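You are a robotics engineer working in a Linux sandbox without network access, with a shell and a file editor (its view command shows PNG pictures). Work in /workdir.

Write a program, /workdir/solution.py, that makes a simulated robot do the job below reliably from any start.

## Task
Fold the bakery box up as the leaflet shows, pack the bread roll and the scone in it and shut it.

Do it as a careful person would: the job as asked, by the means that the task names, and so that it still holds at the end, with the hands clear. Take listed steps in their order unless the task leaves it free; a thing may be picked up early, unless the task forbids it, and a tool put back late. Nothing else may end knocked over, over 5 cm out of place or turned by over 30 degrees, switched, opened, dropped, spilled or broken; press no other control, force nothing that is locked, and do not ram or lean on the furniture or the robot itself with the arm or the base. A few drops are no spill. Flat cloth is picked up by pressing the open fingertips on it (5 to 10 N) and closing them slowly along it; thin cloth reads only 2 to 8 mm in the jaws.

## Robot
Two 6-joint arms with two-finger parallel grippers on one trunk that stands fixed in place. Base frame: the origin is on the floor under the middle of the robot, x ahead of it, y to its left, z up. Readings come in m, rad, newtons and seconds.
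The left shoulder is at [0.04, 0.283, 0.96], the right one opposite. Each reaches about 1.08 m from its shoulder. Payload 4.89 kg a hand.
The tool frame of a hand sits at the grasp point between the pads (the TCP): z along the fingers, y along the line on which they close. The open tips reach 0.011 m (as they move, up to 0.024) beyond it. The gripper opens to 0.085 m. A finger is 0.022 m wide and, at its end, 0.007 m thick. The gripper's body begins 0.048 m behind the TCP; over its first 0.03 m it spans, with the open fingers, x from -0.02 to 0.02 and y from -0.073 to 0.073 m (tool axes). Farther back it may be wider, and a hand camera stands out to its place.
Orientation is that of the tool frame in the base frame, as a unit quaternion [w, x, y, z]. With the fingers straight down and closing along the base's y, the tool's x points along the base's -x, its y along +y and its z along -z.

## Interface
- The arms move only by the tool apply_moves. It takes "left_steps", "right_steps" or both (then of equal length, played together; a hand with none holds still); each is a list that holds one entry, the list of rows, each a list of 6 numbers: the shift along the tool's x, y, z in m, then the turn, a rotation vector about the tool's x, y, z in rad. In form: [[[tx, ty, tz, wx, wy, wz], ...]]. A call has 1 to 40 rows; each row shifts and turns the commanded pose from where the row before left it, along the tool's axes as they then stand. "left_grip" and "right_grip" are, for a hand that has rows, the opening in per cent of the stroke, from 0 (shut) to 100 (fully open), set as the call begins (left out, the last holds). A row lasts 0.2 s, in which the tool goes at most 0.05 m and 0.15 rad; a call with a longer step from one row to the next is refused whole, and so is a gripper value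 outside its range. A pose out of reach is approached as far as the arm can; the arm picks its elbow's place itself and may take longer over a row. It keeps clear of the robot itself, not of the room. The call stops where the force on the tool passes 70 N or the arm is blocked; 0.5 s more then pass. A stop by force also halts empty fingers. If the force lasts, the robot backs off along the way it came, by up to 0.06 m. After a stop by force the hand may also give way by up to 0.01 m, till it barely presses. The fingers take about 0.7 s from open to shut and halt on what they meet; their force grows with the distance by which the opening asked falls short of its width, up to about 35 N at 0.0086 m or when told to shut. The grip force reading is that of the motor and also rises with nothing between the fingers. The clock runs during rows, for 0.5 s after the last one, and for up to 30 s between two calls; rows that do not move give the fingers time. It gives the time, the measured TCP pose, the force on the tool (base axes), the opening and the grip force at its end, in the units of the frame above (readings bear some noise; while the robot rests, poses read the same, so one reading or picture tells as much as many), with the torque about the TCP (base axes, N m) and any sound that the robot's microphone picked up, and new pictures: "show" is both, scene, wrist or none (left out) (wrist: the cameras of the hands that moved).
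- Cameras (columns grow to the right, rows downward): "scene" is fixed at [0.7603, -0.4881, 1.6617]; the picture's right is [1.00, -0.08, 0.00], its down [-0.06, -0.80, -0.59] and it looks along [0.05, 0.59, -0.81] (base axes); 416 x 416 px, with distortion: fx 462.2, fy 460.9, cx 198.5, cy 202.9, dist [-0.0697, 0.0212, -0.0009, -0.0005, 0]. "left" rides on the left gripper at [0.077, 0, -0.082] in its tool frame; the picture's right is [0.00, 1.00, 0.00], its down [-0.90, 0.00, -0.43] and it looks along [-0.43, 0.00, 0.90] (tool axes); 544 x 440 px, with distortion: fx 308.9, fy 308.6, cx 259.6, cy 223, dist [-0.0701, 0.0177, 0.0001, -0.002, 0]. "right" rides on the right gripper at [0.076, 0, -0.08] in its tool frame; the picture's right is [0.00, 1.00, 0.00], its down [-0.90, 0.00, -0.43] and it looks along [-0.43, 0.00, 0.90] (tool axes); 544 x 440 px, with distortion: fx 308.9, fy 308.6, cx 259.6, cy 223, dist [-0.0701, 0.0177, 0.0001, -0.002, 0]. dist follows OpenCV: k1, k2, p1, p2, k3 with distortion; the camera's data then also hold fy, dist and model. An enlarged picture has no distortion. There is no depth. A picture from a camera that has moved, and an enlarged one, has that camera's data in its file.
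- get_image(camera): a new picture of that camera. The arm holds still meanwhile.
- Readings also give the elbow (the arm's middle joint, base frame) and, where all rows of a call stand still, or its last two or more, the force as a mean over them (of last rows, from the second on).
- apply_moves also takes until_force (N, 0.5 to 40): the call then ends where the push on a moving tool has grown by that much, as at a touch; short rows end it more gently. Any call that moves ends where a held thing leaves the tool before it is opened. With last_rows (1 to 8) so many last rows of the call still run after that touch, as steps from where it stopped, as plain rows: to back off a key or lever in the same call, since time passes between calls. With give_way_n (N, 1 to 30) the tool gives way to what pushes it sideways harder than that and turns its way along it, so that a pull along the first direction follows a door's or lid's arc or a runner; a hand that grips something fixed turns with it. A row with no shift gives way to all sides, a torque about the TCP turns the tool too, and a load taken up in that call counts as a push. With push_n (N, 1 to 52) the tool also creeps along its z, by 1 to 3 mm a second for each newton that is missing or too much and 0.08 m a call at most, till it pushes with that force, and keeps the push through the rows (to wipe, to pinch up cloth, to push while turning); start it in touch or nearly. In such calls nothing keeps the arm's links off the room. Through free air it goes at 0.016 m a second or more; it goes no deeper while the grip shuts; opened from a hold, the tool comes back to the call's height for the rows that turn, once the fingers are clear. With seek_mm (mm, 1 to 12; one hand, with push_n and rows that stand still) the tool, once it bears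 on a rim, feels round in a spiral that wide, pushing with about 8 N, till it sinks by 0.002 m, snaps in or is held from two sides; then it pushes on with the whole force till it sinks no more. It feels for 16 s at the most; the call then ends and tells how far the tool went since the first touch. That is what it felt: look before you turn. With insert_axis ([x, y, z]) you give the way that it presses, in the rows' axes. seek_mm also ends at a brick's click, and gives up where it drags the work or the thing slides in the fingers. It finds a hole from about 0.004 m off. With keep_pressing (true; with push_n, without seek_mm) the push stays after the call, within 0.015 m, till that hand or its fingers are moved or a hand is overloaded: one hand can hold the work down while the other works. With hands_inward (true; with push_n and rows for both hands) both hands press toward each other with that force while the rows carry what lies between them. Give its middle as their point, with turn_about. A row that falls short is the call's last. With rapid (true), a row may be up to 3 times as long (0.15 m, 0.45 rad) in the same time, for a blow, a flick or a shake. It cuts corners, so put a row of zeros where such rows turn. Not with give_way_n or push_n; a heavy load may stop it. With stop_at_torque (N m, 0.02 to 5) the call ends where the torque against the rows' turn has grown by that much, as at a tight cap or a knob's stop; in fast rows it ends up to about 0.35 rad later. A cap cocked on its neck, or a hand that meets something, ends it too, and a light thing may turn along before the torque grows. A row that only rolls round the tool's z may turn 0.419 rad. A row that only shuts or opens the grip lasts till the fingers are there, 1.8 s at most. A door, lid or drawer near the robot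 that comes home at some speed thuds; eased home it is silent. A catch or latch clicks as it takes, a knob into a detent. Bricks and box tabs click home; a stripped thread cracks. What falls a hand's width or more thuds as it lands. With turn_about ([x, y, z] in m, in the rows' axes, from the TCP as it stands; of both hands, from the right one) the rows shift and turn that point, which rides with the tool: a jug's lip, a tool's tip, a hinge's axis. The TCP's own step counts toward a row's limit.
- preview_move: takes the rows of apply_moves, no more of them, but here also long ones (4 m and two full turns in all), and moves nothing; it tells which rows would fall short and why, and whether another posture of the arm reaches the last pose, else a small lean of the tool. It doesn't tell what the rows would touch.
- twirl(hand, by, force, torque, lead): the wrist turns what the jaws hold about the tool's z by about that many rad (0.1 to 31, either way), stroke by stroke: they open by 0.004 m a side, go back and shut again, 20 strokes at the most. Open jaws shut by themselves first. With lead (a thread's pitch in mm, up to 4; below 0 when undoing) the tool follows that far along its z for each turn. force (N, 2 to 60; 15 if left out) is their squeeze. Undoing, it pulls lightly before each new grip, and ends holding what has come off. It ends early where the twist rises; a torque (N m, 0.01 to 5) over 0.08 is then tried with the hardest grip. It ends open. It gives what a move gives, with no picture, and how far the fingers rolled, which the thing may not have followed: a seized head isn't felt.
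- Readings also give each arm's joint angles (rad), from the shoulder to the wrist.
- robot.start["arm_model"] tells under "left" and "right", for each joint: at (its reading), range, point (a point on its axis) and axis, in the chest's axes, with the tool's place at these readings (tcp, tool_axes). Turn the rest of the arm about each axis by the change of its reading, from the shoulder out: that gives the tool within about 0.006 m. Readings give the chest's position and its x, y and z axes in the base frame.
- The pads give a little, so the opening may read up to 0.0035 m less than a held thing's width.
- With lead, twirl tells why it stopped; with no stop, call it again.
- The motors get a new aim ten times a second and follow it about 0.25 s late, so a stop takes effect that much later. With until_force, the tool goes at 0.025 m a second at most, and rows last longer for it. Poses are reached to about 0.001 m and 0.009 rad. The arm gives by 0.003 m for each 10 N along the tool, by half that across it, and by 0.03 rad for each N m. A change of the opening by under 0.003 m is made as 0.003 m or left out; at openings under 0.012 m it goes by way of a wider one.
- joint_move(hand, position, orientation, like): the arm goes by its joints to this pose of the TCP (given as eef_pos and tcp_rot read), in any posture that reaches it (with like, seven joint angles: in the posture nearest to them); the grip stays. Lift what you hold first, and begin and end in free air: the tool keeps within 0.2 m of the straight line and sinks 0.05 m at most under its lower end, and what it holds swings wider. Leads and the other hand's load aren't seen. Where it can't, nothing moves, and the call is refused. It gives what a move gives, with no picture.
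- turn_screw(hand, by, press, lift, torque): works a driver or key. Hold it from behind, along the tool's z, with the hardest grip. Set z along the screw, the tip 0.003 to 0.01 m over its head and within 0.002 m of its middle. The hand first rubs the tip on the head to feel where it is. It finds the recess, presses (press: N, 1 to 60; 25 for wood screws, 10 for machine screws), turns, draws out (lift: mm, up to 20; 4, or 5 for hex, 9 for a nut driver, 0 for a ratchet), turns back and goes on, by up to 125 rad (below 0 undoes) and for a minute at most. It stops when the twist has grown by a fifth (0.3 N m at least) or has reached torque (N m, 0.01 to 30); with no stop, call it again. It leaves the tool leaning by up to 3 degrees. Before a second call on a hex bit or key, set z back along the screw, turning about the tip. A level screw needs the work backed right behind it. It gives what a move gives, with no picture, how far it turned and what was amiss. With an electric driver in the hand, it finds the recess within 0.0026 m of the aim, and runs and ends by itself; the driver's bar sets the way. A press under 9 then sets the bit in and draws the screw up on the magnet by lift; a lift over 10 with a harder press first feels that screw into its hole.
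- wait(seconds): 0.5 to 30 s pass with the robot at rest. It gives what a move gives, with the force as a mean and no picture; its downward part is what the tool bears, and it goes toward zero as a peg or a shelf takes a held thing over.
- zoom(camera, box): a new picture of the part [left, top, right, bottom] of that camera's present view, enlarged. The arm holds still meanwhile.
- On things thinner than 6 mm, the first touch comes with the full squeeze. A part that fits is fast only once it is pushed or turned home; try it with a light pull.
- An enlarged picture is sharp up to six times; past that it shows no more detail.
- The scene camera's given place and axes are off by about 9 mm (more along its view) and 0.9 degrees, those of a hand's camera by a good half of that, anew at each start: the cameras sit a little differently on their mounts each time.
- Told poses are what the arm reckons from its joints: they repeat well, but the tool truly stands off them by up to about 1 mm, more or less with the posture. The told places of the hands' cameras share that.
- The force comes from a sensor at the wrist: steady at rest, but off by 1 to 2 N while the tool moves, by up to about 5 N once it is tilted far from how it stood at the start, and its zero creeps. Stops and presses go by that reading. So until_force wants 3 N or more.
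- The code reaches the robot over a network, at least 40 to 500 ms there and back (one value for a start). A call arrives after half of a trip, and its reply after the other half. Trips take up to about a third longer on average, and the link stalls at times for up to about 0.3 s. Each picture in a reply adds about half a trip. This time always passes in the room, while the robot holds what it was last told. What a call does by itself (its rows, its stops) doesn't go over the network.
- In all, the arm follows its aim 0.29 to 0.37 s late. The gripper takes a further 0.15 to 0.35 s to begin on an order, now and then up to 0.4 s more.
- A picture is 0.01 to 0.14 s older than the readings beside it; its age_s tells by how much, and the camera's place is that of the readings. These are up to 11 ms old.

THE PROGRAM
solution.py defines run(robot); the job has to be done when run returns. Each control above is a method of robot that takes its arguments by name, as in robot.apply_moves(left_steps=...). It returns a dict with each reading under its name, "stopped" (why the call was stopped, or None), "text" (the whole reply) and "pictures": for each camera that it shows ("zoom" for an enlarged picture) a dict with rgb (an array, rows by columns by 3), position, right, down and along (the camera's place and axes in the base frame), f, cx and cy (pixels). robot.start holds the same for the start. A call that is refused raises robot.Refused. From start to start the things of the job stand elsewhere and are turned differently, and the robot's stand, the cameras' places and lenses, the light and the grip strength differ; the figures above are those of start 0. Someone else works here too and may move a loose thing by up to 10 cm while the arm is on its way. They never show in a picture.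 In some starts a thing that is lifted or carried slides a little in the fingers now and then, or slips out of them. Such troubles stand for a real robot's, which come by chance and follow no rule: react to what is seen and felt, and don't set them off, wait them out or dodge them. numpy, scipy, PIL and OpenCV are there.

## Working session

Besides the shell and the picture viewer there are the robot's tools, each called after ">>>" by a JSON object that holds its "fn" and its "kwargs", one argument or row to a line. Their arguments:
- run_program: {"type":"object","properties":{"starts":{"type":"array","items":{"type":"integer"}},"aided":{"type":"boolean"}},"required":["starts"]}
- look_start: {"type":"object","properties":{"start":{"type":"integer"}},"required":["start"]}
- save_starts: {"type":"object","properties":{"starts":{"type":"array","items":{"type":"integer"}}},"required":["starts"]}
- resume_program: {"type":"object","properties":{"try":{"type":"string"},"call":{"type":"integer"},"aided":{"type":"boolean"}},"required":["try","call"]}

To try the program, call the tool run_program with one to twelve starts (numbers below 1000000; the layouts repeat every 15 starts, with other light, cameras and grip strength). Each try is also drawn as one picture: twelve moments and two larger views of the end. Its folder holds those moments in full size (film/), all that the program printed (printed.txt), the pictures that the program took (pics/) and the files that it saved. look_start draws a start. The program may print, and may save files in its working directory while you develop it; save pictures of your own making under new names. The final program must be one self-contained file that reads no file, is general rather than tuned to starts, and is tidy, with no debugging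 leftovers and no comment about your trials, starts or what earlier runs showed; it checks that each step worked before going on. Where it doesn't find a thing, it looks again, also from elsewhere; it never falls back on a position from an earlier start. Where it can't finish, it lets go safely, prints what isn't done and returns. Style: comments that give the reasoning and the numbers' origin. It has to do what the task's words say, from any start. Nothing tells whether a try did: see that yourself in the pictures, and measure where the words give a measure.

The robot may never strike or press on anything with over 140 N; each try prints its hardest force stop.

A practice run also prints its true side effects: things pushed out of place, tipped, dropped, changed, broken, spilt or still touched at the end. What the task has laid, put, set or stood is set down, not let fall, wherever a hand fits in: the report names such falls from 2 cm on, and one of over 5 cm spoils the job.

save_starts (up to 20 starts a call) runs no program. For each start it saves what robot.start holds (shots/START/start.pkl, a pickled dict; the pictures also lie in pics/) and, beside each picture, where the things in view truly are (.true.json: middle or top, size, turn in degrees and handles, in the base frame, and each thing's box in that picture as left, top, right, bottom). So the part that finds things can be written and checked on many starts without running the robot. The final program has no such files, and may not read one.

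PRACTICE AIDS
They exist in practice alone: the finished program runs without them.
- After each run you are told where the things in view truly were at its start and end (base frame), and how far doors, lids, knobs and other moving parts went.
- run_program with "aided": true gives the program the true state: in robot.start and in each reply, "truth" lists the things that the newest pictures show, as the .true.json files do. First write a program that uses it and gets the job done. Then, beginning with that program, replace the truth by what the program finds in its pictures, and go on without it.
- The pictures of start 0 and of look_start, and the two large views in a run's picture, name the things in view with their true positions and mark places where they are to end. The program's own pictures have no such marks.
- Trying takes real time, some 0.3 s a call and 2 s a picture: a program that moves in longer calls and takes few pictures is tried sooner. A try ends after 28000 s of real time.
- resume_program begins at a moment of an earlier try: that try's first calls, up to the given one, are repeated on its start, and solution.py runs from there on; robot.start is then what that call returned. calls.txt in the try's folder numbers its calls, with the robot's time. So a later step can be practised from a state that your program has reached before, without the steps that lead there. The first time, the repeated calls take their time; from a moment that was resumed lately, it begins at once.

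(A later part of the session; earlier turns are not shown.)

```bash
cd /workdir; cat src/c_vision.py
```

```text
# ----------------------------------------------------------------------- seeing

CAMERA = pose((77, 0, -82), axes((-0.43, 0, 0.9), Y))  # a hand's camera in its tool frame, as specified


def eye(target, distance, heading, slant):
    """Tool pose whose camera sees `target` from `distance`, along a line that is
    `slant` off the vertical toward `heading`. The fingers hide the lower third
    of the picture, so the target is put 8 degrees above its middle."""
    sight = rot(Z, heading) @ rot(Y, -slant) @ -Z
    return pose(target - distance * sight, rot(Z, heading) @ rot(Y, -slant - 8) @ axes(-Z, Y)) @ inv(CAMERA)


class View:
    """A picture from a hand's camera. Colours are taken as logs of ratios, so
    that the light's strength drops out and its cast only shifts them. In
    `warm` (red/blue) card and floor lie about 0.45 below the table's wood; in
    `red` (red/green) a baked crust lies above everything else."""

    def __init__(self, picture, opening, mount):
        self.told = pose(np.array(picture['position']) * 1000, axes(picture['along'], np.array(picture['right'])))
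        self.mount = mount
        self.K = np.array([[picture['f'], 0, picture['cx']], [0, picture['fy'], picture['cy']], [0, 0, 1]])
        self.dist = np.array(picture['dist'], float)
        r, g, b = cv2.split(np.log(cv2.GaussianBlur(picture['rgb'].astype(np.float32), (0, 0), 0.7) + 4))
        self.warm, self.red, self.light = r - b, r - g, (r + g + b) / 3
        self.tone = cv2.merge([self.light, self.warm])
        fingers, end = np.zeros(r.shape, np.uint8), tip_length(opening)
        for side in (-1, 1):
            inner, outer = side * opening / 2, side * (opening / 2 + 13)
            for part in ([(x, y, z) for x in (-11, 11) for y in (inner, outer) for z in (end, end - 40)],
                         [(x, y, end - z) for x in (-20, 20) for y, z in ((inner, 38), (outer, 34), (inner / 2, 62),
                                                                          (side * 70, 48), (side * 70, 62))]):
                corners = self.pixels(carry(inv(CAMERA @ mount), part))
                cv2.fillConvexPoly(fingers, cv2.convexHull(corners.astype(np.int32)), 1)
        fingers[-10:] = 1  # the palm
        # The mount's error shifts the fingers by up to 25 pixels, but they are far darker than the rest.
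        away = cv2.distanceTransform(1 - fingers, cv2.DIST_L2, 3)
        dark = (away < 28) & (self.light < np.percentile(self.light, 75) - 0.9)
        self.seen = cv2.erode(np.float32((away > 5) & ~dark), np.ones((7, 7)), borderValue=0)
        warm = self.warm[(self.seen > 0) & (self.light > 3.5)]
        self.wood = np.median(warm[warm > np.percentile(warm, 93) - 0.2])

    @property
    def camera(self):
        return self.told @ self.mount

    def pixels(self, points):
        """Pixels of points given in the camera's frame."""
        x, y = np.moveaxis(np.clip(points[..., :2] / np.maximum(points[..., 2:], 1), -1.6, 1.6), -1, 0)
        k1, k2, p1, p2, k3 = self.dist
        r2 = x * x + y * y
        gain = 1 + r2 * (k1 + r2 * (k2 + r2 * k3))
        x, y = x * gain + 2 * p1 * x * y + p2 * (r2 + 2 * x * x), y * gain + p1 * (r2 + 2 * y * y) + 2 * p2 * x * y
        return np.stack([self.K[0, 0] * x + self.K[0, 2], self.K[1, 1] * y + self.K[1, 2]], -1)

    def project(self, points):
        return self.pixels(carry(inv(self.camera), points))

    def on_level(self, points, z):
        """Where points appear to lie on the level z."""
        origin = self.camera[:3, 3]
        return origin + (points - origin) * (z - origin[2]) / (points[..., 2:] - origin[2])

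    def is_card(self):
        """+1 where it's paler than wood, -1 on wood, 0 where nothing is seen."""
        return np.clip((self.wood - 0.22 - self.warm) / 0.1, -1, 1) * self.seen


def sample(image, pixels):
    values = cv2.remap(image, np.float32(pixels).reshape(len(pixels), -1, 2), None, cv2.INTER_LINEAR)
    return values.reshape(pixels.shape[:-1] + image.shape[2:])


def level_grid(centre, half, cell):
    """Points of a level square, as rows of rising y and columns of rising x."""
    steps = np.arange(-round(half / cell), round(half / cell) + 1) * cell
    x, y = np.meshgrid(steps, steps)
    return np.stack([x, y, 0 * x], -1) + centre


def search_card(views, angles, guess, reach, turns):
    """Coarse search, within `reach` of the pose `guess` and for these turns of
    it, for card just inside the box's silhouette and wood just outside it.
    Returns a score (1 for a whole silhouette) and the pose."""
    cell, half = 4, 320
    centre, place = guess[:3, 3], folded(angles)
    maps = [sample(view.is_card(), view.project(level_grid(centre, half + reach, cell))) for view in views]
    best = (-1, guess)
    for turn in turns:
        box, score = guess @ pose(R=rot(Z, turn)), 0
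        for view, seen in zip(views, maps):
            mask = np.zeros((2 * half // cell + 1,) * 2, np.float32)
            for name, outline in OUTLINE.items():
                corners = view.on_level(carry(box @ place[name], outline), centre[2]) - centre
                cv2.fillPoly(mask, [np.int32((corners[:, :2] + half) / cell * 8)], 1, shift=3)
            band = mask - cv2.GaussianBlur(mask, (0, 0), 12 / cell)
            score = score + cv2.matchTemplate(seen, band / np.abs(band).sum(), cv2.TM_CCORR) / len(views)
        _, peak, _, at = cv2.minMaxLoc(score)
        if peak > best[0]:
            best = (peak, shift(box, *(np.array(at) - round(reach / cell)) * cell))
    return best


def rim_points(spacing=5):
    """Per panel: points along its outline, the outline's direction there, and
    whether they lie on the crease that it hangs by."""
    points = {}
    for name, outline in OUTLINE.items():
        rows = []
        for a, b in zip(outline, np.roll(outline, -1, 0)):
            count = int(np.linalg.norm(b - a) / spacing)
            rows += [(a + (b - a) * (k + 0.5) / count, unit(b - a)) for k in range(count)]
        spots, along = np.array(rows).transpose(1, 0, 2)
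        parent, point, axis, _ = PANELS[name]
        on_crease = np.linalg.norm(np.cross(spots - point, axis), axis=1) < 0.1 if parent else np.zeros(len(spots), bool)
        points[name] = spots, along, on_crease
    return points


RIM = rim_points()


def rim(box, angles, ahead=0):
    place = folded(angles)
    return np.concatenate([carry(box @ place[name], spots + ahead * along) for name, (spots, along, _) in RIM.items()])


def panel_map():
    """The flat blank as a picture of panel numbers, a pixel to the mm, with its origin at (260, 260)."""
    numbers = np.zeros((520, 520), np.uint8)
    for number, outline in enumerate(OUTLINE.values(), 1):
        cv2.fillPoly(numbers, [np.int32((outline[:, :2] + 260) * 8)], number, shift=3)
    return numbers


PANEL_MAP = panel_map()


def contour(view, box, angles):
    """The rim points at which the view has card in front of something farther
    off, or a sharp crease: their numbers, their pixels, the edge's normals in
    the picture, and their weights, which add up to the length drawn."""
    points, ahead, origin = rim(box, angles), rim(box, angles, 1), view.camera[:3, 3]
    across = np.cross(points - origin, ahead - points)
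    across *= 2.5 / np.linalg.norm(across, axis=1, keepdims=True)
    rays = np.stack([points, points - across, points + across]) - origin
    first = np.full(rays.shape[:2], np.inf)
    for number, place in enumerate(folded(angles).values(), 1):
        flat = inv(box @ place)
        start, ways = carry(flat, origin), rays @ flat[:3, :3].T
        shares = np.clip(-start[2] / (ways[..., 2] + 1e-9), 0, 9)
        x, y = np.moveaxis(np.int32(np.clip(start[:2] + shares[..., None] * ways[..., :2] + 260.5, 0, 519)), -1, 0)
        first = np.where((PANEL_MAP[y, x] == number) & (shares > 0), np.minimum(first, shares), first)
    beyond = (first - 1) * np.linalg.norm(rays[0], axis=1)
    pixels = view.project(points)
    normals = (view.project(ahead) - pixels)[:, ::-1] * (1, -1)
    length = np.linalg.norm(normals, axis=1)
    crease = np.concatenate([on_crease & (angles.get(name, 0) > 35) for name, (_, _, on_crease) in RIM.items()])
    # An edge that points at the camera says nothing.
    index = np.flatnonzero((beyond[0] > -3) & (crease | (beyond[1:].max(0) > 10)) & (length > 0.25 * length.mean())
                           & (sample(view.seen, pixels) > 0.99))
    pixels = pixels[index]
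    weights = 1 / np.exp(-cdist(pixels, pixels, 'sqeuclidean') / 24).sum(1)
    return index, pixels, normals[index] / length[index, None], weights


def contrast(view, pixels, normals, offsets):
    """The change of lightness and warmth between successive offsets along the normals."""
    probes = pixels[..., None, :] + np.asarray(offsets)[:, None] * normals[:, None]
    return np.linalg.norm(np.diff(sample(view.tone, probes), axis=-2), axis=-1)


def evidence(view, pixels, normals, weights):
    """Points for the contour where the picture has an edge (0.1 is grain, 0.25 a
    clear edge), less points where it has none."""
    strength = np.clip((contrast(view, pixels, normals, (-2, 0, 2)).sum(-1) - 0.1) / 0.15, 0, 1)
    return ((strength - 0.4) * sample(view.seen, pixels)) @ weights


def find_steps(view, pixels, normals, span):
    """Along each normal, how far off the edge lies, and whether there is one."""
    offsets = np.arange(-span - 2, span + 2.1, 0.5)
    change = contrast(view, pixels, normals, offsets)
    offsets = offsets[1:] - 0.25
    change *= sample(view.seen, pixels[:, None] + offsets[:, None] * normals[:, None]) > 0.99
    step = cv2.blur(change, (5, 1)) * 5
    best = (np.sqrt(step) * (1 - 0.3 * (offsets / span) ** 2) * (np.abs(offsets) < span)).argmax(1)
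    weight = change ** 2 * (np.abs(offsets - offsets[best, None]) < 2.1) + 1e-12
    return weight @ offsets / weight.sum(1), step[np.arange(len(best)), best] > 0.13


def fit(views, model, scales, spans=(5, 3, 2)):
    """Adjust the parameters of `model`, which gives (box pose, crease angles)
    and may set the cameras' mounts, till the contour lies on the pictures'
    edges. The parameters start at 0 and are expected within about `scales`."""
    x = np.zeros(len(scales))
    for span in spans:
        matches = []
        for view in views:
            index, pixels, normals, _ = contour(view, *model(x))
            if len(index):
                offsets, found = find_steps(view, pixels, normals, span)
                matches.append((view, index[found], normals[found], (pixels + offsets[:, None] * normals)[found]))

        def misses(x):
            points = rim(*model(x))
            off = [((view.project(points[index]) - edge) * normals).sum(1) for view, index, normals, edge in matches]
            # Points that were matched with some other edge are to count little.
            return np.concatenate([x / scales] + [miss / (1 + (4 * miss / span) ** 2) ** 0.4 for miss in off])

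        x = least_squares(misses, x, x_scale=scales, max_nfev=10).x
    return model(x)


def support(view, box, angles):
    index, *edges = contour(view, box, angles)
    return evidence(view, *edges) if len(index) else 0


def read_box(view, box, angles):
    """The box's pose and crease angles, from a view and what they are expected to
    be, and the share of the contour that the picture then bears out."""
    index, _, normals, weights = contour(view, box, angles)
    if len(index) < 20:
        return box, angles, 0
    points, moves = rim(np.eye(4), angles)[index], level_grid(0, 30, 3).reshape(-1, 1, 3)
    turned = [box @ pose(R=rot(Z, turn)) for turn in np.arange(-9, 9.1, 1.5)]
    scores = np.array([evidence(view, view.project(carry(T, points) + moves), normals, weights) for T in turned])
    turn, move = np.unravel_index(scores.argmax(), scores.shape)
    box, expected, angles = shift(turned[turn], *moves[move, 0]), angles, dict(angles)
    free = [name for name in PANELS if name in angles]
    for _ in range(2):
        for name in free:
            angles[name] = max(np.r_[angles[name], -30:120:2.5], key=lambda angle: support(
                view, box, {**angles, name: angle}) - min(abs(angle - expected[name]), 30) / 15)
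        box, angles = fit([view], lambda x, box=box, angles=angles: (
            box @ flat_pose(x[0], x[1], 0, x[2]), {name: angles[name] + turn for name, turn in zip(free, x[3:])}),
            np.array([5, 5, 2] + [3] * len(free)))
    return box, angles, support(view, box, angles) / max(contour(view, box, angles)[3].sum(), 50) + 0.4


def find_edge(view, centre):
    """The table's edge that faces the robot, near `centre` on its top, as a
    pose with X along it to the right and Y into the table; None if too little
    of it shows. The camera has to be over the table, lest it see the apron."""
    grid = level_grid(centre, 450, 3)
    pixels = view.project(grid)
    seen = cv2.erode(sample(view.seen, pixels), np.ones((7, 7))) > 0.99
    slope = np.stack(np.gradient(cv2.GaussianBlur(-sample(view.is_card(), pixels), (0, 0), 1))[::-1], -1)
    steep = seen & (np.linalg.norm(slope, axis=2) > 0.2)
    points, slope = grid[steep][:, :2] - centre[:2], slope[steep]
    best = (0, 0, 0)
    for angle in np.arange(-75, 75):  # each step onto wood votes for the lines through it
        normal = rot(Z, angle)[:2, 0]
        votes, bounds = np.histogram(points @ normal, np.arange(-450, 60, 6), weights=slope @ normal)
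        best = max(best, (votes.max(), angle, bounds[votes.argmax()] + 3))
    edge = pose(centre, rot(Z, best[1] - 90)) @ pose(best[2] * Y)
    along = np.arange(-450, 450, 4.0)
    for span in (8, 3):
        line = carry(edge, along[:, None] * X)
        pixels = view.project(line)
        across = view.project(line + edge[:3, 1]) - pixels
        scale = np.linalg.norm(across, axis=1)
        offsets, found = find_steps(view, pixels, across / scale[:, None], span)
        if found.sum() < 30:
            return None
        offsets = (offsets / scale)[found]
        line_fit = least_squares(lambda p: p[0] + p[1] * along[found] / 300 - offsets, [0, 0], loss='cauchy')
        edge = edge @ flat_pose(0, line_fit.x[0], 0, line_fit.x[1] / 300 / DEG)
    return edge if np.sum(np.abs(line_fit.fun) < 1.5) >= 30 else None


def table_ends(views, edge):
    """How far the wood is seen to reach to the left and right along the edge."""
    along = np.arange(-1200, 1200, 10.0)
    strip = carry(edge, np.stack(np.broadcast_arrays(along[:, None], np.arange(20, 200, 10.0), 0), -1))
    wood = np.max([(sample(view.is_card(), view.project(strip)) < -0.5).mean(1) for view in views], 0)
    reached = np.r_[0, along[wood > 0.5]]
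    return reached.min(), reached.max()


def find_pastries(view, centre, reach):
    """(score, place) of the round patches of crust within `reach` of `centre`,
    best first, as they appear on that point's level. The pastries are 50 to
    60 mm across, redder than the wood and than what lies round them."""
    cell = 2
    grid = level_grid(centre, reach + 44, cell)
    pixels = view.project(grid)
    red, seen = sample(view.red, pixels), sample(view.seen, pixels)
    radius = np.linalg.norm(level_grid(0, 44, cell), axis=2)

    def mean(inner, outer):
        ring = np.float32((radius >= inner) & (radius <= outer))
        share = cv2.filter2D(seen, -1, ring / ring.sum(), borderType=cv2.BORDER_CONSTANT)
        return cv2.filter2D(red * seen, -1, ring / ring.sum()) / np.maximum(share, 0.01), share

    (crust, crust_seen), (around, around_seen) = mean(0, 22), mean(31, 40)
    wood = np.median(view.red[view.is_card() < -0.5])
    score = (crust - around) * (crust > wood + 0.03) * (crust_seen > 0.9) * (around_seen > 0.5)
    score[np.linalg.norm(grid - centre, axis=2) > reach] = 0
    found = []
    while score.max() > 0.05:
        place = grid[np.unravel_index(score.argmax(), score.shape)]
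        found.append((score.max(), place))
        score[np.linalg.norm(grid - place, axis=2) < 45] = 0
    return found
```

```bash
cd /workdir; cat src/d_poses.py
```

```text
# ------------------------------------------------------- where the fingers go
# The leans were chosen with the gripper's outline so that nothing but a
# fingertip meets the card. A negative height is a press: the arm gives by
# 1 mm for about 2.5 N.

OVERHANG = 25  # while the body is folded, the table's edge lies this far in front of the box's middle
UPRIGHT = {'front': 85, 'back': 83}  # where the walls come to rest after their first bend
LID_UP = {'back': 90, 'lid': 0}      # the lid, while it is held

# A shut hand pushes a panel round. Per crease angle: the spot on the panel,
# where the gripper's body lies from there and where its camera does.
PUSHES = {
    'back': [(45, (45, 91), (0.71, 0.48, 0.5), (0, -0.7, 0.7)),
             (65, (45, 93), (0.71, 0.46, 0.52), (0, -0.9, 0.4)),
             (90, (45, 93), (0.68, 0.4, 0.6), -Y),
             (120, (45, 93), (0.62, 0.35, 0.7), -Y),
             (146, (45, 93), (0.66, 0.25, 0.7), -Y)],
    'front': [(0, (40, -90), (0, -0.55, 0.83), X),
              (45, (40, -90), (0.05, -0.55, 0.83), X),
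              (90, (45, -93), (0.25, -0.4, 0.88), X),
              (146, (48, -93), (0.45, -0.2, 0.87), X)],
    'front ear': [(0, (108, -66), (0.3, -0.28, 0.91), -Y),
                  (160, (108, -66), (0.35, -0.2, 0.91), -Y)],
    'back ear': [(0, (108, 66), (0.56, -0.2, 0.8), -Y),
                 (90, (108, 66), (0.56, -0.2, 0.8), -Y),
                 (160, (108, 66), (0.42, -0.3, 0.85), -Y)],
    'wing': [(0, (104, 163), (0.8, -0.1, 0.59), -Y),
             (90, (104, 163), (0.8, -0.25, 0.55), -Y),
             (165, (104, 163), (0.6, -0.6, 0.53), -Y)]}


def rocked(angle):
    """The blank, tipped forward over the table's edge."""
    return hinge(-OVERHANG * Y, X, angle)


def push(hand, kind, angle, others={}, rock=0, clear=0):
    """The shut fingers against a panel that stands at `angle`."""
    keys = np.array([np.hstack(key) for key in PUSHES[kind]])
    key = np.array([np.interp(angle + rock, keys[:, 0], column) for column in keys.T])
    name = kind if kind in PANELS else (kind, hand)
    panel = rocked(rock) @ folded({**others, name: angle})[name]
    return touch(panel, (hand * key[1], key[2]), lean(hand, key[3:6], key[6:9]), clear=clear)


def tilted(hand, outward=0, forward=0, camera=-Y):
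    """Tool axes that lean to the hand's own side and toward the front wall."""
    return lean(hand, (np.tan(outward * DEG), -np.tan(forward * DEG), 1), camera)


def clamp(hand, height, rock=0):
    """The tips on the floor, one each side of the table's edge, 62 mm apart:
    turning them about the edge rocks the blank."""
    return rocked(rock) @ tip((hand * 20, -10, CARD + height), tilted(hand, 20, camera=-X), 62, -11 * X)


def low_pin(hand, height):
    """The tips, 68 mm apart, holding the floor down from under the back wall's sweep."""
    return tip((0, -3, CARD + height), tilted(hand, 0, 45), 68, 11 * X)


def side_pin(hand, height):
    """The tips, 50 mm apart, holding the floor down beside the front wall's sweep."""
    return tip((hand * 42, 10, CARD + height), tilted(hand, 0, 10), 50, 11 * X)


def straddle(hand, height):
    """The tips, 30 mm apart, holding the box down either side of a side crease."""
    return tip((hand * 78.3, -5, CARD + height), tilted(hand, 0, 5.7), 30, 11 * X)


def under_side(hand, angle, y, outward, forward):
    """The shut fingers under a side panel's front corner, which overhangs the
    table. It rides on their flank, 33 mm above the tips."""
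    return tip((hand * (74.5 + 111.3 * np.cos(angle * DEG)), y, 111.3 * np.sin(angle * DEG) - 33),
               tilted(hand, outward, forward))


def behind_side(hand, outer, roll, radius, outward, opening):
    """One fingertip against the inner wall, `radius` from its crease."""
    panel = folded(side_angles(hand, outer, roll))['inner', hand]
    return touch(panel, (hand * (INNER_X + radius), 0), tilted(hand, outward), opening, fingers=(hand,))


def around_side(hand, roll, outward):
    """Pose and opening with one pad on the rolled-over inner wall, 41 mm from
    its crease, and the other 1 mm off the outer wall."""
    spot = carry(folded(side_angles(hand, 90, roll))['inner', hand], (hand * (INNER_X + 41), 0, -CARD / 2))
    opening = (82.45 - hand * spot[0]) / np.cos(outward * DEG)
    return tip(spot, tilted(hand, outward), opening, hand * opening / 2 * Y), opening


def on_top(hand, height):
    """The shut fingers on the middle of a side wall's top."""
    return tip((hand * 78, 0, CARD + WALL + height), DOWN)


def astride_lid(hand, height, y, outward):
    """The fingers either side of the upright lid, `height` above its crease."""
    return tip((hand * (25 + outward / 5), 51 + y, CARD / 2 + WALL + height + outward / 12),
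               tilted(hand, outward, camera=X))


def astride_flap(hand, lid, flap):
    """The fingers, 6 mm apart, either side of the flap, from its far end."""
    panel = folded({**LID_UP, 'lid': lid, 'flap': flap})['flap']
    return tip(carry(panel, (hand * 25, FLAP_Y + 16, 0)), axes(-panel[:3, 1], hand * X), 6)


def on_rim(hand, height):
    """The tips, 50 mm apart, on a side wall's top. Leaning out by 28 degrees
    keeps the gripper out of the flap's way."""
    return tip((hand * 76.5, -10, 58 + height), tilted(hand, 28, camera=X), 50, -11 * X)


TUCK_OPENING = 30


def tucking(hand, forward):
    """Axes of the hand that shuts the lid, and the sign of its front finger."""
    R = tilted(hand, 0, forward, X)
    return R, -np.sign(R[1, 1])


def wiping(hand, y, z):
    R, front = tucking(hand, 0)
    return tip((hand * 20, y, z), R, TUCK_OPENING, front * (TUCK_OPENING / 2 + 3.5) * Y)


def on_flap(hand, lid, flap, radius, forward):
    """The front finger on the flap's outer face, `radius` from its crease."""
    R, front = tucking(hand, forward)
    panel = folded({**LID_UP, 'lid': lid, 'flap': flap})['flap']
    return touch(panel, (hand * 20, FLAP_Y + radius), R, TUCK_OPENING, fingers=(front,))


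def on_lid(hand, lid, forward):
    """The back finger on the lid, 25 mm from the flap's crease."""
    R, front = tucking(hand, forward)
    spot = carry(folded({**LID_UP, 'lid': lid})['lid'], (hand * 20, FLAP_Y - 25, -CARD / 2))
    return tip(spot, R, TUCK_OPENING, -front * TUCK_OPENING / 2 * Y)


def body_reach(lead):
    """The poses that ask most of the arms while the body is folded."""
    poses = [(-lead, back_off(push(-lead, 'back', 0, rock=45, clear=20), 110)), (lead, clamp(lead, -5, 45)),
             (lead, shift(push(lead, 'front', 0), 0, -32, -28))]
    for hand in NAME:
        poses += [(hand, back_off(push(hand, kind, 0, UPRIGHT, clear=14), 70)) for kind in ('back ear', 'front ear')]
        poses += [(hand, shift(under_side(hand, 0, -44, 35, 8), hand * 30))]
    return poses


def lid_reach(lead):
    """The same while the lid is shut by the hand `lead`."""
    poses = [(-lead, astride_lid(-lead, 155, 35, 25)), (lead, astride_lid(lead, 155, 35, 0)),
             (lead, astride_flap(lead, -30, 112)), (lead, wiping(lead, 102, 200))]
    for hand in NAME:
        poses += [(hand, shift(push(hand, 'wing', 0, LID_UP, clear=14), hand * 40)),
                  (hand, back_off(push(hand, 'wing', 70, LID_UP), 70))]
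    return poses
```

```bash
cd /workdir; cat src/e_job.py
```

```text
# ---------------------------------------------------------------------- the job

class Job:
    def __init__(self, robot):
        self.hands = Hands(robot)
        self.mounts = {hand: np.eye(4) for hand in NAME}  # true camera poses against the told ones
        self.angles = {}     # the creases, as last seen or expected
        self.edge = None     # the table's front edge
        self.walls = []      # planes that the arms keep behind
        self.pastries = []   # where those that aren't packed were last seen
        self.table_felt = False

    @property
    def box(self):
        return self.hands.frame

    def strain(self, hand, T):
        return self.hands.arm[hand].strain(T, self.walls)

    # ------------------------------------------------------------------ looking

    def picture(self, hand):
        reply = self.hands.note(self.hands.robot.get_image(camera=NAME[hand]))
        return View(reply['pictures'][NAME[hand]], self.hands.opening(hand), self.mounts[hand])

    def look(self, hand, target, distance, headings, slants=(0, 10, 20, 30, 45), height=220):
        """A picture of a point of the base frame, from the first of these
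        directions that the arm takes comfortably."""
        poses = [eye(target, distance, heading, slant) for slant in slants for heading in headings]
        best = min(range(len(poses)), key=lambda i: self.strain(hand, poses[i]) + 0.5 * i / len(poses))
        self.hands.reach(hand, inv(self.box) @ poses[best], height, grip=85)
        self.hands.grip(hand, 85)
        return self.picture(hand)

    def look_at_box(self, hand, distance=340, turn=0, slants=(8, 18, 30), aim=(0, 30, 0)):
        self.park(-hand)
        heading = yaw_of(self.box) + 90 + turn
        return self.look(hand, carry(self.box, aim), distance, (heading, heading + hand * 30), slants)

    def park(self, hand):
        """Out of the way, beside the box and above the open lid's wings."""
        x, y, z = self.box[:3, 3]
        spots = [pose((np.clip(x - 80, 440, 540), y - hand * aside, z + 250), axes(-Z, -X)) for aside in (340, 300, 260)]
        spot = min(spots, key=lambda spot: self.strain(hand, spot))
        if gap(spot, self.hands.told[hand])[0] > 60:
            self.hands.reach(hand, inv(self.box) @ spot, 220, grip=85)

    def survey(self):
        """Find the blank, the table and the pastries."""
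        hands = self.hands
        # The hands start some 0.3 m above the work; from 0.15 m higher a camera takes in half the table.
        level = np.mean([hands.told[hand][2, 3] for hand in NAME]) - 280
        for ahead in (650, 800, 500):
            hands.frame = flat_pose(ahead, 0, level, 0)
            views = [self.look(hand, np.array([ahead, -hand * 230, level]), 500, (0,), (10, 20, 30), 350)
                     for hand in NAME]
            score, box = max((search_card([view], {}, shift(hands.frame, z=z), 400, range(0, 360, 6))
                              for view in views for z in range(-100, 101, 25)), key=lambda found: found[0])
            if score > 0.33:
                break
        else:
            raise Trouble('the blank is nowhere to be seen')
        (hands.frame, _), _ = fit(views, lambda x: (box @ flat_pose(*x), {}), np.array([20, 20, 30, 5]))
        self.find_table(views)
        self.find_both_pastries(views)

    def find_table(self, views):
        """Its front edge: roughly from the first views, then from right above it."""
        centre = self.box[:3, 3]
        edges = [find_edge(view, centre) for view in views]
        for rough in [edge for edge in edges if edge is not None] + [flat_pose(*centre - 150 * X, -90)]:
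            target = carry(rough, (carry(inv(rough), centre)[0], 120, 0))
            hand = LEFT if target[1] > 0 else RIGHT
            self.park(-hand)
            view = self.look(hand, target, 400, yaw_of(rough) + 90 + np.array([0, 30, -30, 60, -60]), (8, 13))
            self.locate(view)
            self.edge = find_edge(view, self.box[:3, 3])
            if self.edge is not None and carry(inv(self.edge), view.camera[:3, 3])[1] > 0:
                break
        else:
            raise Trouble("the table's edge is not to be seen")
        # A wall may stand at either end of the table, unless the robot itself is there.
        for side, end in zip((LEFT, RIGHT), table_ends(views + [view], self.edge)):
            normal = side * self.edge[:3, 0]
            offset = normal @ carry(self.edge, end * X)
            if offset > normal @ self.hands.arm[side].points[0] + 100:
                self.walls.append((normal, offset))

    def find_both_pastries(self, views):
        """Their rough places; the table is searched till two have shown."""
        middle = carry(inv(self.edge), self.box[:3, 3])[0]
        spots = [(RIGHT, 330, 220), (LEFT, -330, 220), (RIGHT, 200, 380), (LEFT, -200, 380)]
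        for hand, along, depth in spots:
            target = carry(self.edge, (middle + along, depth, 30))
            self.park(-hand)
            view = self.look(hand, target, 420, (yaw_of(self.edge) + 90, 0), (10, 25, 35, 45))
            for _, place in find_pastries(view, target, 330):
                on_table = 20 < carry(inv(self.edge), place)[1] < 500
                if on_table and all(np.linalg.norm(place - known) > 45 for known in self.pastries):
                    self.pastries.append(place)
            if len(self.pastries) >= 2:
                del self.pastries[2:]
                return
        raise Trouble('the two pastries are not to be seen')

    def locate(self, view):
        """Take the box's pose from a view of it."""
        _, box = search_card([view], self.angles, self.box, 130, range(-30, 31, 5))
        scales = np.array([10, 10, 1e-3 if self.table_felt else 15, 3])
        (self.hands.frame, _), count = fit([view], lambda x: (box @ flat_pose(*x), self.angles), scales)
        return count

    def calibrate(self):
        """The cameras sit some 5 mm and 0.5 degrees off their told poses, which is 10 mm on
        the table. Views of the flat blank from three sides only agree once that is undone."""
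        views = {}
        for hand in (LEFT, RIGHT):
            views[hand] = []
            for turn, distance in ((-65, 400), (65, 400), (0, 330)):
                views[hand].append(self.look_at_box(hand, distance, turn, (5, 15), (0, 70, 0)))
        self.locate(views[RIGHT][-1])
        box = self.box

        def model(x):
            for hand, error in zip(NAME, x[3:].reshape(2, 6)):
                self.mounts[hand][:] = pose(error[:3], cv2.Rodrigues(error[3:] * DEG)[0])
            return box @ flat_pose(x[0], x[1], 0, x[2]), {}

        scales = np.array([15, 15, 2] + [5, 5, 5, 0.6, 0.6, 0.6] * 2)
        (self.hands.frame, _), _ = fit(views[LEFT] + views[RIGHT], model, scales, (16, 9, 5, 3, 3))
        edge = find_edge(views[RIGHT][-1], self.box[:3, 3])
        if edge is not None:
            self.edge = edge

    def check(self, what, hand=RIGHT):
        self.locate(self.look_at_box(hand))

    # ----------------------------------------------------------- moving the box

    def room(self, box):
        """How far the card keeps from the pastries' board, whose corners lie 75 mm from them."""
        points = rim(box, self.angles)[:, None, :2]
        return np.linalg.norm(points - np.array(self.pastries)[:, :2], axis=2).min() - 75

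    def choose_place(self, reach, leads, stands):
        """Where the arms take a stage's poses best: the place in the edge's frame, with
        one of the given (depth, turn), and which hand is to lead."""
        here = carry(inv(self.edge), self.box[:3, 3])[0]
        poses = {lead: reach(lead) for lead in leads}

        def cost(choice):
            box = self.edge @ choice[0]
            distance, turn = gap(box, self.box)
            return (sum(self.strain(hand, box @ T) for hand, T in poses[choice[1]])
                    + max(0, 1 - self.room(box) / 40) ** 2 + distance / 2000 + turn / 200)

        def best(middle, offsets):
            return min(((flat_pose(middle + along, depth, 0, turn), lead)
                        for along in offsets for depth, turn in stands for lead in leads), key=cost)

        return best(best(here, range(-180, 181, 90))[0][0, 3], (0, -25, 25, -50, 50))

    def drag_path(self, goal):
        """Poses of the box on its way to the goal: by way of a point that keeps it off
        the board, and without swinging it further back, where the leaflet stands."""
        def depth(box):
            return carry(inv(self.edge), rim(box, self.angles))[:, 1].max()

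        room, limit = min(15, self.room(self.box), self.room(goal)), max(depth(self.box), depth(goal))

        def cost(via):
            way = [blend(A, B, t) for A, B in ((self.box, via), (via, goal)) for t in np.linspace(0, 1, 8)]
            return (max(room - self.room(box) for box in way) + max(depth(box) - limit for box in way) / 2
                    + (gap(self.box, via)[0] + gap(via, goal)[0] + gap(via, blend(self.box, goal, 0.5))[1]) / 50)

        vias = [pose(blend(self.box, goal, moved)[:3, 3] + aside * self.edge[:3, 0],
                     blend(self.box, goal, turned)[:3, :3])
                for moved in (0.5, 0, 1) for turned in (0.5, 0, 1) for aside in (0, -50, 50)]
        return [min(vias, key=cost), goal]

    def drag(self, goal):
        """Two fingertips press on the floor with about 15 N, which holds better
        on card than card does on the table, and slide the box."""
        hands, flat = self.hands, not self.angles
        opening, spot = (76, 10 * Y) if flat else (56, -8 * Y)
        path = self.drag_path(goal)
        grips = [(hand, tip(spot + CARD * Z, rot(Z, turn) @ DOWN, opening))
                 for turn in ((0, 180) if flat else (0,)) for hand in (RIGHT, LEFT)]
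        hand, press = min(grips, key=lambda grip: round(sum(
            self.strain(grip[0], shift(box @ grip[1], z=z)) for box in [self.box] + path for z in (0, 140)), 1))
        self.park(-hand)
        hands.reach(hand, shift(press, z=90), 150, grip=opening)
        if not self.table_felt:
            self.feel_table(hand, press)
        press = shift(press, z=-6)
        hands.go(hand, shift(press, z=12), step=25)
        hands.go(hand, press, step=5, rest=1)
        hands.go(hand, *[inv(self.box) @ box @ press for box in path], step=10, turn=2.3, rest=1)
        hands.frame = goal
        hands.go(hand, shift(press, z=20), step=10)
        return hand

    def feel_down(self, hand, start, depth):
        """Lower the hand till it touches. Returns the tool's pose at which the touch begins."""
        hands = self.hands
        hands.go(hand, start, step=25, rest=3)
        free = hands.force(hand)[2]
        if hands.go(hand, shift(start, z=-depth), step=2.5, until=3):
            return None
        hands.go(hand, shift(hands.aim(hand), z=-1), rest=3)
        return shift(hands.at(hand), z=(hands.force(hand)[2] - free) / 30)

    def feel_table(self, hand, press):
        touched = self.feel_down(hand, shift(press, z=25), 55)
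        if touched is None:
            raise Trouble('the table is not where it was seen')
        error = touched[2, 3] - press[2, 3]
        self.hands.frame, self.edge = shift(self.box, z=error), shift(self.edge, z=error)
        self.table_felt = True

    def bring_to(self, place, slack, turn):
        """Drag the box till it lies at `place` of the edge's frame, within
        `slack` (along the edge and across it) and `turn`. The tips slip by
        about a twentieth of the way, so it takes a second go as a rule."""
        for _ in range(6):
            goal = self.edge @ place
            off = inv(goal) @ self.box
            if np.all(np.abs(off[:2, 3]) < slack) and abs(yaw_of(off)) < turn:
                return
            hand = self.drag(blend(self.box, goal, 100 / max(100, abs(yaw_of(off)))))
            self.check('drag', hand)
        raise Trouble('the box does not slide to where it is wanted')

    def set_up(self):
        # The hand whose shoulder lies more in front of the box leads.
        lead = LEFT if yaw_of(self.edge) < -105 else RIGHT
        place, self.lead = self.choose_place(body_reach, [lead], [(OVERHANG, 0)])
        self.bring_to(place, (25, 20), 6)
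        goal = self.edge @ place
        self.calibrate()
        self.bring_to(pose((carry(inv(self.edge), goal[:3, 3])[0], OVERHANG, 0)), (15, 2.5), 1.2)

    # -------------------------------------------------------- folding the body

    def swing(self, hand, kind, *angles, others={}):
        for start, end in zip(angles, angles[1:]):
            steps = np.linspace(start, end, 2 + int(abs(end - start) / 7))
            self.hands.go(hand, *[push(hand, kind, angle, others) for angle in steps], step=10, rest=2)

    def press(self, hand, where, depth, opening, height=110):
        """Bring the tips over where(hand, 0) and press them down by `depth`."""
        self.hands.reach(hand, where(hand, 20), height, grip=opening)
        self.hands.go(hand, where(hand, 5), where(hand, -depth), step=6, rest=1)

    def back_wall(self):
        """The back wall lies on the table, out of a finger's reach. One hand rocks
        the blank over the edge, the other goes in behind the wall and keeps it up
        while the floor is laid down again."""
        hands, holder, hand = self.hands, self.lead, -self.lead
        entry = push(hand, 'back', 0, rock=45, clear=20)
        self.press(holder, clamp, 5, 62)
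        hands.reach(hand, back_off(entry, 110), 0, grip=0)
        hands.go(holder, *[clamp(holder, -5, rock) for rock in np.linspace(0, 45, 12)], step=4, rest=2)
        hands.go(hand, entry, push(hand, 'back', 0, rock=45, clear=9), step=20, rest=2)
        rocks = np.linspace(45, 0, 13)
        hands.together({holder: [clamp(holder, rock / 15 - 8, rock) for rock in rocks],
                        hand: [push(hand, 'back', 70 * (1 - rock / 45), rock=rock) for rock in rocks]}, rest=2)
        # The clamp is in the wall's way from 85 degrees on. A first set lets the
        # wall stand while the holder changes to a flatter hold.
        self.swing(hand, 'back', 70, 82)
        hands.wait(5)
        self.swing(hand, 'back', 82, 55)
        hands.go(hand, push(hand, 'back', 45, clear=14))
        hands.go(holder, clamp(holder, 30))
        self.press(holder, low_pin, 9, 68, 0)
        self.swing(hand, 'back', 55, 90, 153)
        hands.wait(12)
        self.swing(hand, 'back', 153, 80)
        self.angles.update(back=83, lid=-16)
        hands.go(hand, shift(hands.aim(hand), hand * 100, 10, 40))
        hands.go(holder, low_pin(holder, 15))

    def front_wall(self):
        """The front wall overhangs the table, so a finger gets under it."""
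        hands, hand = self.hands, self.lead
        start = push(hand, 'front', 0)
        hands.reach(hand, shift(start, hand * 60, -32, 110), 110, grip=0)
        self.press(-hand, side_pin, 9, 50)
        hands.go(hand, shift(start, 0, -32, 60), shift(start, 0, -32, -28), shift(start, 0, -5, -28))
        hands.go(hand, start, step=8, rest=2)
        self.swing(hand, 'front', 0, 150)
        hands.wait(12)
        self.swing(hand, 'front', 150, 70)
        self.angles.update(front=82)
        hands.go(hand, shift(hands.aim(hand), 0, -15, 60), shift(hands.aim(hand), hand * 80, -15, 80))

    def hold_side(self, hand):
        self.press(hand, straddle, 9, 30)

    def ear(self, hand, kind):
        hands, walls = self.hands, {name: self.angles[name] for name in UPRIGHT}
        entry = push(hand, kind, 0, walls, clear=14)
        hands.reach(hand, back_off(entry, 70), 120, grip=0)
        hands.go(hand, entry, push(hand, kind, 0, walls))
        self.swing(hand, kind, 0, 152, others=walls)
        hands.wait(5)
        self.swing(hand, kind, 152, 65, others=walls)
        self.angles[kind, hand] = 88
        hands.go(hand, back_off(hands.aim(hand), 70))

    def straighten(self, hand, kind):
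        """Bending the ears lets the walls sag outward. A wall under 84 degrees
        holds its ears so high that a side can't roll over them."""
        hands = self.hands
        x, y, z = {'front': (20, -30, 50), 'back': (110, 10, 30)}[kind]
        start = push(hand, kind, 62)
        away = shift(start, hand * x, y, z)
        hands.reach(hand, away, 120, grip=0)
        hands.go(hand, start)
        self.swing(hand, kind, 62, 94)
        hands.wait(2)
        self.swing(hand, kind, 94, 75)
        self.angles[kind] = 86
        hands.go(hand, away)

    def side_wall(self, hand):
        """Lift the side by its overhanging corner, push it up against the ears,
        roll the inner wall over them and pinch the double wall shut."""
        hands, clicks = self.hands, self.hands.clicks
        start = under_side(hand, 0, -44, 35, 8)
        hands.reach(hand, shift(start, hand * 30), 110, grip=0)
        hands.go(hand, start, step=10, rest=1)
        lift = [(10, -44, 35, 8), (20, -44, 37, 8), (28, -40, 40, 6), (37, -20, 43, 3)]
        hands.go(hand, *[under_side(hand, *key) for key in lift], behind_side(hand, 45, 0, 28, 45, 0), step=10, rest=1)
        hands.go(hand, behind_side(hand, 50, 0, 28, 45, 48), grip=48, step=8, rest=2)
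        over = [(60, 0, 32, 45), (75, 0, 36, 45), (90, 0, 38, 45), (90, 15, 38, 45), (90, 30, 36, 45),
                (90, 45, 34, 45), (90, 60, 32, 45), (90, 75, 30, 45), (90, 90, 29, 45), (90, 100, 31, 40),
                (90, 110, 35, 35), (90, 122, 42, 25)]
        hands.go(hand, *[behind_side(hand, *key, 48) for key in over], step=8, rest=2)
        for roll, outward in ((135, 20), (145, 15), (155, 10), (165, 5), (173, 0), (180, 0)):
            around, opening = around_side(hand, roll, outward)
            hands.go(hand, around, grip=opening, step=4, turn=3, rest=3)
        hands.grip(hand, 3)
        self.angles.update(side_angles(hand, 90, 180), front=89, back=89)
        hands.grip(hand, 30)
        if hands.clicks == clicks:  # the tab is over its slot; 12 N on the wall's top send it home
            hands.rise(hand, 105)
            self.press(hand, on_top, 5, 0, 0)
            hands.rise(hand, 105)

    def fold_back(self):
        self.back_wall()
        self.check('back', self.lead)

    def fold_front(self):
        self.front_wall()
        self.check('front', -self.lead)

    def fold_ears(self, hand):
        self.hold_side(-hand)
        self.ear(hand, 'back ear')
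        self.ear(hand, 'front ear')
        self.hands.rise(-hand, 110)
        self.check('ears', hand)

    def square_walls(self):
        lead = self.lead
        self.hold_side(lead)
        self.straighten(-lead, 'back')
        self.hold_side(-lead)
        self.hands.rise(lead, 110)
        self.straighten(lead, 'front')
        self.check('straight', -lead)

    def fold_side(self, hand):
        self.hold_side(-hand)
        self.side_wall(hand)
        self.check('side', hand)

    # ------------------------------------------------------------------ packing

    def grasp_axes(self, hand, place, other):
        """Axes to take a pastry with: as upright as the arm's reach allows, and with
        the fingers clear of the other pastry. Also how far they lean."""
        def cost(choice):
            forward, heading = choice
            R = rot(Z, heading - 90) @ tilted(RIGHT, 0, forward)
            crowded = 0 if other is None else max(
                0, 52 - min(np.linalg.norm((place + side * 46 * R[:, 1] - other)[:2]) for side in (-1, 1)))
            return (sum(self.strain(hand, tip(place + z * Z, R, 60)) for z in (-10, 70))
                    + forward / 30 + abs(heading) / 300 + crowded / 8)

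        forward, heading = min(((f, h) for f in (0, 8, 16, 24, 32) for h in range(-75, 76, 15)), key=cost)
        return rot(Z, heading - 90) @ tilted(RIGHT, 0, forward), forward

    def sight_pastry(self, hand, place):
        view = self.look(hand, place, 210, (0, 50, -50, 100, -100, 150, -150), (0, 12, 25), 150)
        found = find_pastries(view, place, 130)
        return min((spot for _, spot in found), key=lambda spot: np.linalg.norm(spot - place))

    def pack(self, spot, turn):
        hands = self.hands
        place = self.pastries.pop()
        hand = RIGHT if carry(inv(self.box), place)[0] > 0 else LEFT
        self.park(hand)
        place = self.sight_pastry(hand, place)
        R, forward = self.grasp_axes(hand, place, self.pastries[0] if self.pastries else None)
        R, place = self.box[:3, :3].T @ R, carry(inv(self.box), place)
        low = 11 * np.sin(forward * DEG)

        def over(z):
            return tip((*place[:2], z + low), R, 52)

        hands.reach(hand, over(90), 130, grip=80)
        self.picture(hand)
        touched = self.feel_down(hand, over(25), 45)
        support = touched[2, 3] - tip((0, 0, low), R, 80)[2, 3]
        hands.go(hand, over(support + 14), step=10)
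        opening = 64
        hands.grip(hand, opening)
        while hands.squeeze(hand) < 0.5 and opening > 40:
            opening -= 3.1
            hands.grip(hand, opening)
        opening -= 3.1
        hands.grip(hand, opening)
        hands.go(hand, over(92), step=12, rest=3, carrying=True)
        self.picture(hand)
        R = rot(Z, turn) @ tilted(RIGHT, 0, forward)
        if abs(place[0]) < 190 and place[1] > 20:  # round the open lid
            hands.go(hand, shift(over(92), hand * 190 - place[0]), step=25, carrying=True)
        hands.travel(hand, tip((hand * 190, 20, 92 + low), R, 52), step=25, carrying=True)
        hands.go(hand, tip((*spot, 92 + low), R, 52), step=25, rest=2, carrying=True)
        self.picture(hand)
        hands.go(hand, tip((*spot, 22 + low), R, 52), step=15, carrying=True)
        hands.go(hand, tip((*spot, CARD + 14 + low), R, 52), step=3, rest=2, carrying=True)
        hands.grip(hand, opening + 10)
        hands.go(hand, shift(hands.aim(hand), z=70), step=15)
        self.check('packed', hand)

    # ---------------------------------------------------------- shutting the lid

    def hold_lid(self, hand, outward):
        """The open fingers come down over the lid, which leans back, draw it upright
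        and pinch it 20 mm below the flap's crease."""
        hands = self.hands

        def at(height, y):
            return astride_lid(hand, height, y, outward)

        hands.reach(hand, at(155, 35), 225, grip=80)
        hands.go(hand, at(120, 35), at(105, 25), step=25)
        hands.go(hand, at(105, -8), at(80, -8), grip=22, step=12)
        self.angles.update(LID_UP)
        hands.go(hand, at(80, 0), grip=0, rest=3)

    def wing(self, hand):
        hands = self.hands
        entry = push(hand, 'wing', 0, LID_UP, clear=14)
        hands.reach(hand, shift(entry, hand * 40), 190, grip=0)
        hands.go(hand, entry, push(hand, 'wing', 0, LID_UP))
        self.swing(hand, 'wing', 0, 90, 163, others=LID_UP)
        hands.wait(5)
        self.swing(hand, 'wing', 163, 70, others=LID_UP)
        self.angles['wing', hand] = 95
        hands.go(hand, back_off(hands.aim(hand), 70))

    def let_lid_go(self, hand):
        self.hands.grip(hand, 40)
        self.hands.go(hand, shift(self.hands.aim(hand), z=80), step=25)
        self.angles.update(lid=-14)

    def hold_rim(self, hand):
        self.hands.reach(hand, shift(on_rim(hand, 30), hand * 25), 0, grip=50)
        self.hands.go(hand, on_rim(hand, 4), step=15)
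        self.hands.go(hand, on_rim(hand, -7), step=4, rest=1)

    def flap(self, hand):
        """The hand that holds the lid slides up onto the flap and turns it over. The flap is
        left at about 60 degrees: its spring against the front wall is what keeps the lid shut."""
        hands = self.hands
        hands.grip(hand, 6)
        hands.go(hand, astride_flap(hand, 0, 0), step=15)
        hands.go(hand, *[astride_flap(hand, -30 * t, 112 * t) for t in np.linspace(0, 1, 15)], rest=1)
        hands.wait(4)
        hands.go(hand, *[astride_flap(hand, -30 + 14 * t, 112 - 50 * t) for t in np.linspace(0, 1, 7)])
        self.angles.update(flap=62, lid=-13)
        hands.grip(hand, 30)
        hands.go(hand, back_off(hands.aim(hand), 50))

    def tuck(self, hand):
        """A finger wipes the lid forward, slides over its crease and bends the flap to
        110 degrees, so that it points into the box; the other finger pushes the lid home."""
        hands = self.hands
        hands.travel(hand, wiping(hand, 40, 205), grip=TUCK_OPENING)
        hands.go(hand, wiping(hand, 102, 200), wiping(hand, 102, 132))
        hands.go(hand, wiping(hand, 60, 134), wiping(hand, 20, 132), step=12, rest=1)
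        hands.go(hand, wiping(hand, -15, 126), on_flap(hand, 46, 62, 20, -8), step=10, rest=1)
        hands.go(hand, *[on_flap(hand, 46 + 6 * t, 62 + 48 * t, 20 + 5 * t, -8 + 25 * t)
                         for t in np.linspace(0, 1, 8)], step=8, rest=1)
        hands.go(hand, *[on_lid(hand, lid, lid - 35) for lid in np.linspace(53, 70, 8)], step=6, rest=1)
        hands.go(hand, *[on_lid(hand, *key) for key in ((72, 24), (76, 12), (83, 3), (90, -2))],
                 step=6, turn=4, rest=1)
        hands.go(hand, shift(hands.aim(hand), z=-3), rest=1)
        hands.wait(12)
        self.angles.update(lid=90, flap=90)
        hands.go(hand, shift(hands.aim(hand), z=40), step=5, rest=3)

    def first_wing(self):
        hand = self.lead
        self.park(hand)
        self.hold_lid(-hand, 25)
        self.wing(hand)
        self.let_lid_go(-hand)
        self.check('wing', -hand)

    def shut(self):
        hand = self.lead
        self.park(-hand)
        self.hold_lid(hand, 0)
        self.wing(-hand)
        self.hold_rim(-hand)
        self.flap(hand)
        self.tuck(hand)
        self.hands.go(-hand, on_rim(-hand, 40), step=10)
        self.check('shut', hand)
        self.park(hand)

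    def move_in(self):
        stands = [(62, 0), (100, 0), (95, 15), (95, -15), (120, 30), (120, -30)]
        place, self.lead = self.choose_place(lid_reach, (RIGHT, LEFT), stands)
        self.bring_to(place, (20, 8), 6)

    def plan(self):
        """The steps in their order, each with what it is to achieve."""
        return [('find the blank and the pastries', self.survey),
                ("draw the blank to the table's edge", self.set_up),
                ('fold the back wall up', self.fold_back),
                ('fold the front wall up', self.fold_front),
                ("fold one side's ears in", lambda: self.fold_ears(self.lead)),
                ("fold the other side's ears in", lambda: self.fold_ears(-self.lead)),
                ('set the walls square', self.square_walls),
                ('lock one side wall', lambda: self.fold_side(self.lead)),
                ('lock the other side wall', lambda: self.fold_side(-self.lead)),
                ('slide the box back onto the table', self.move_in),
                ('pack one pastry', lambda: self.pack((-28, 14), 0)),
                ('pack the other pastry', lambda: self.pack((31, -4), 22)),
                ("fold the lid's first wing in", self.first_wing),
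                ('shut the lid', self.shut)]
```

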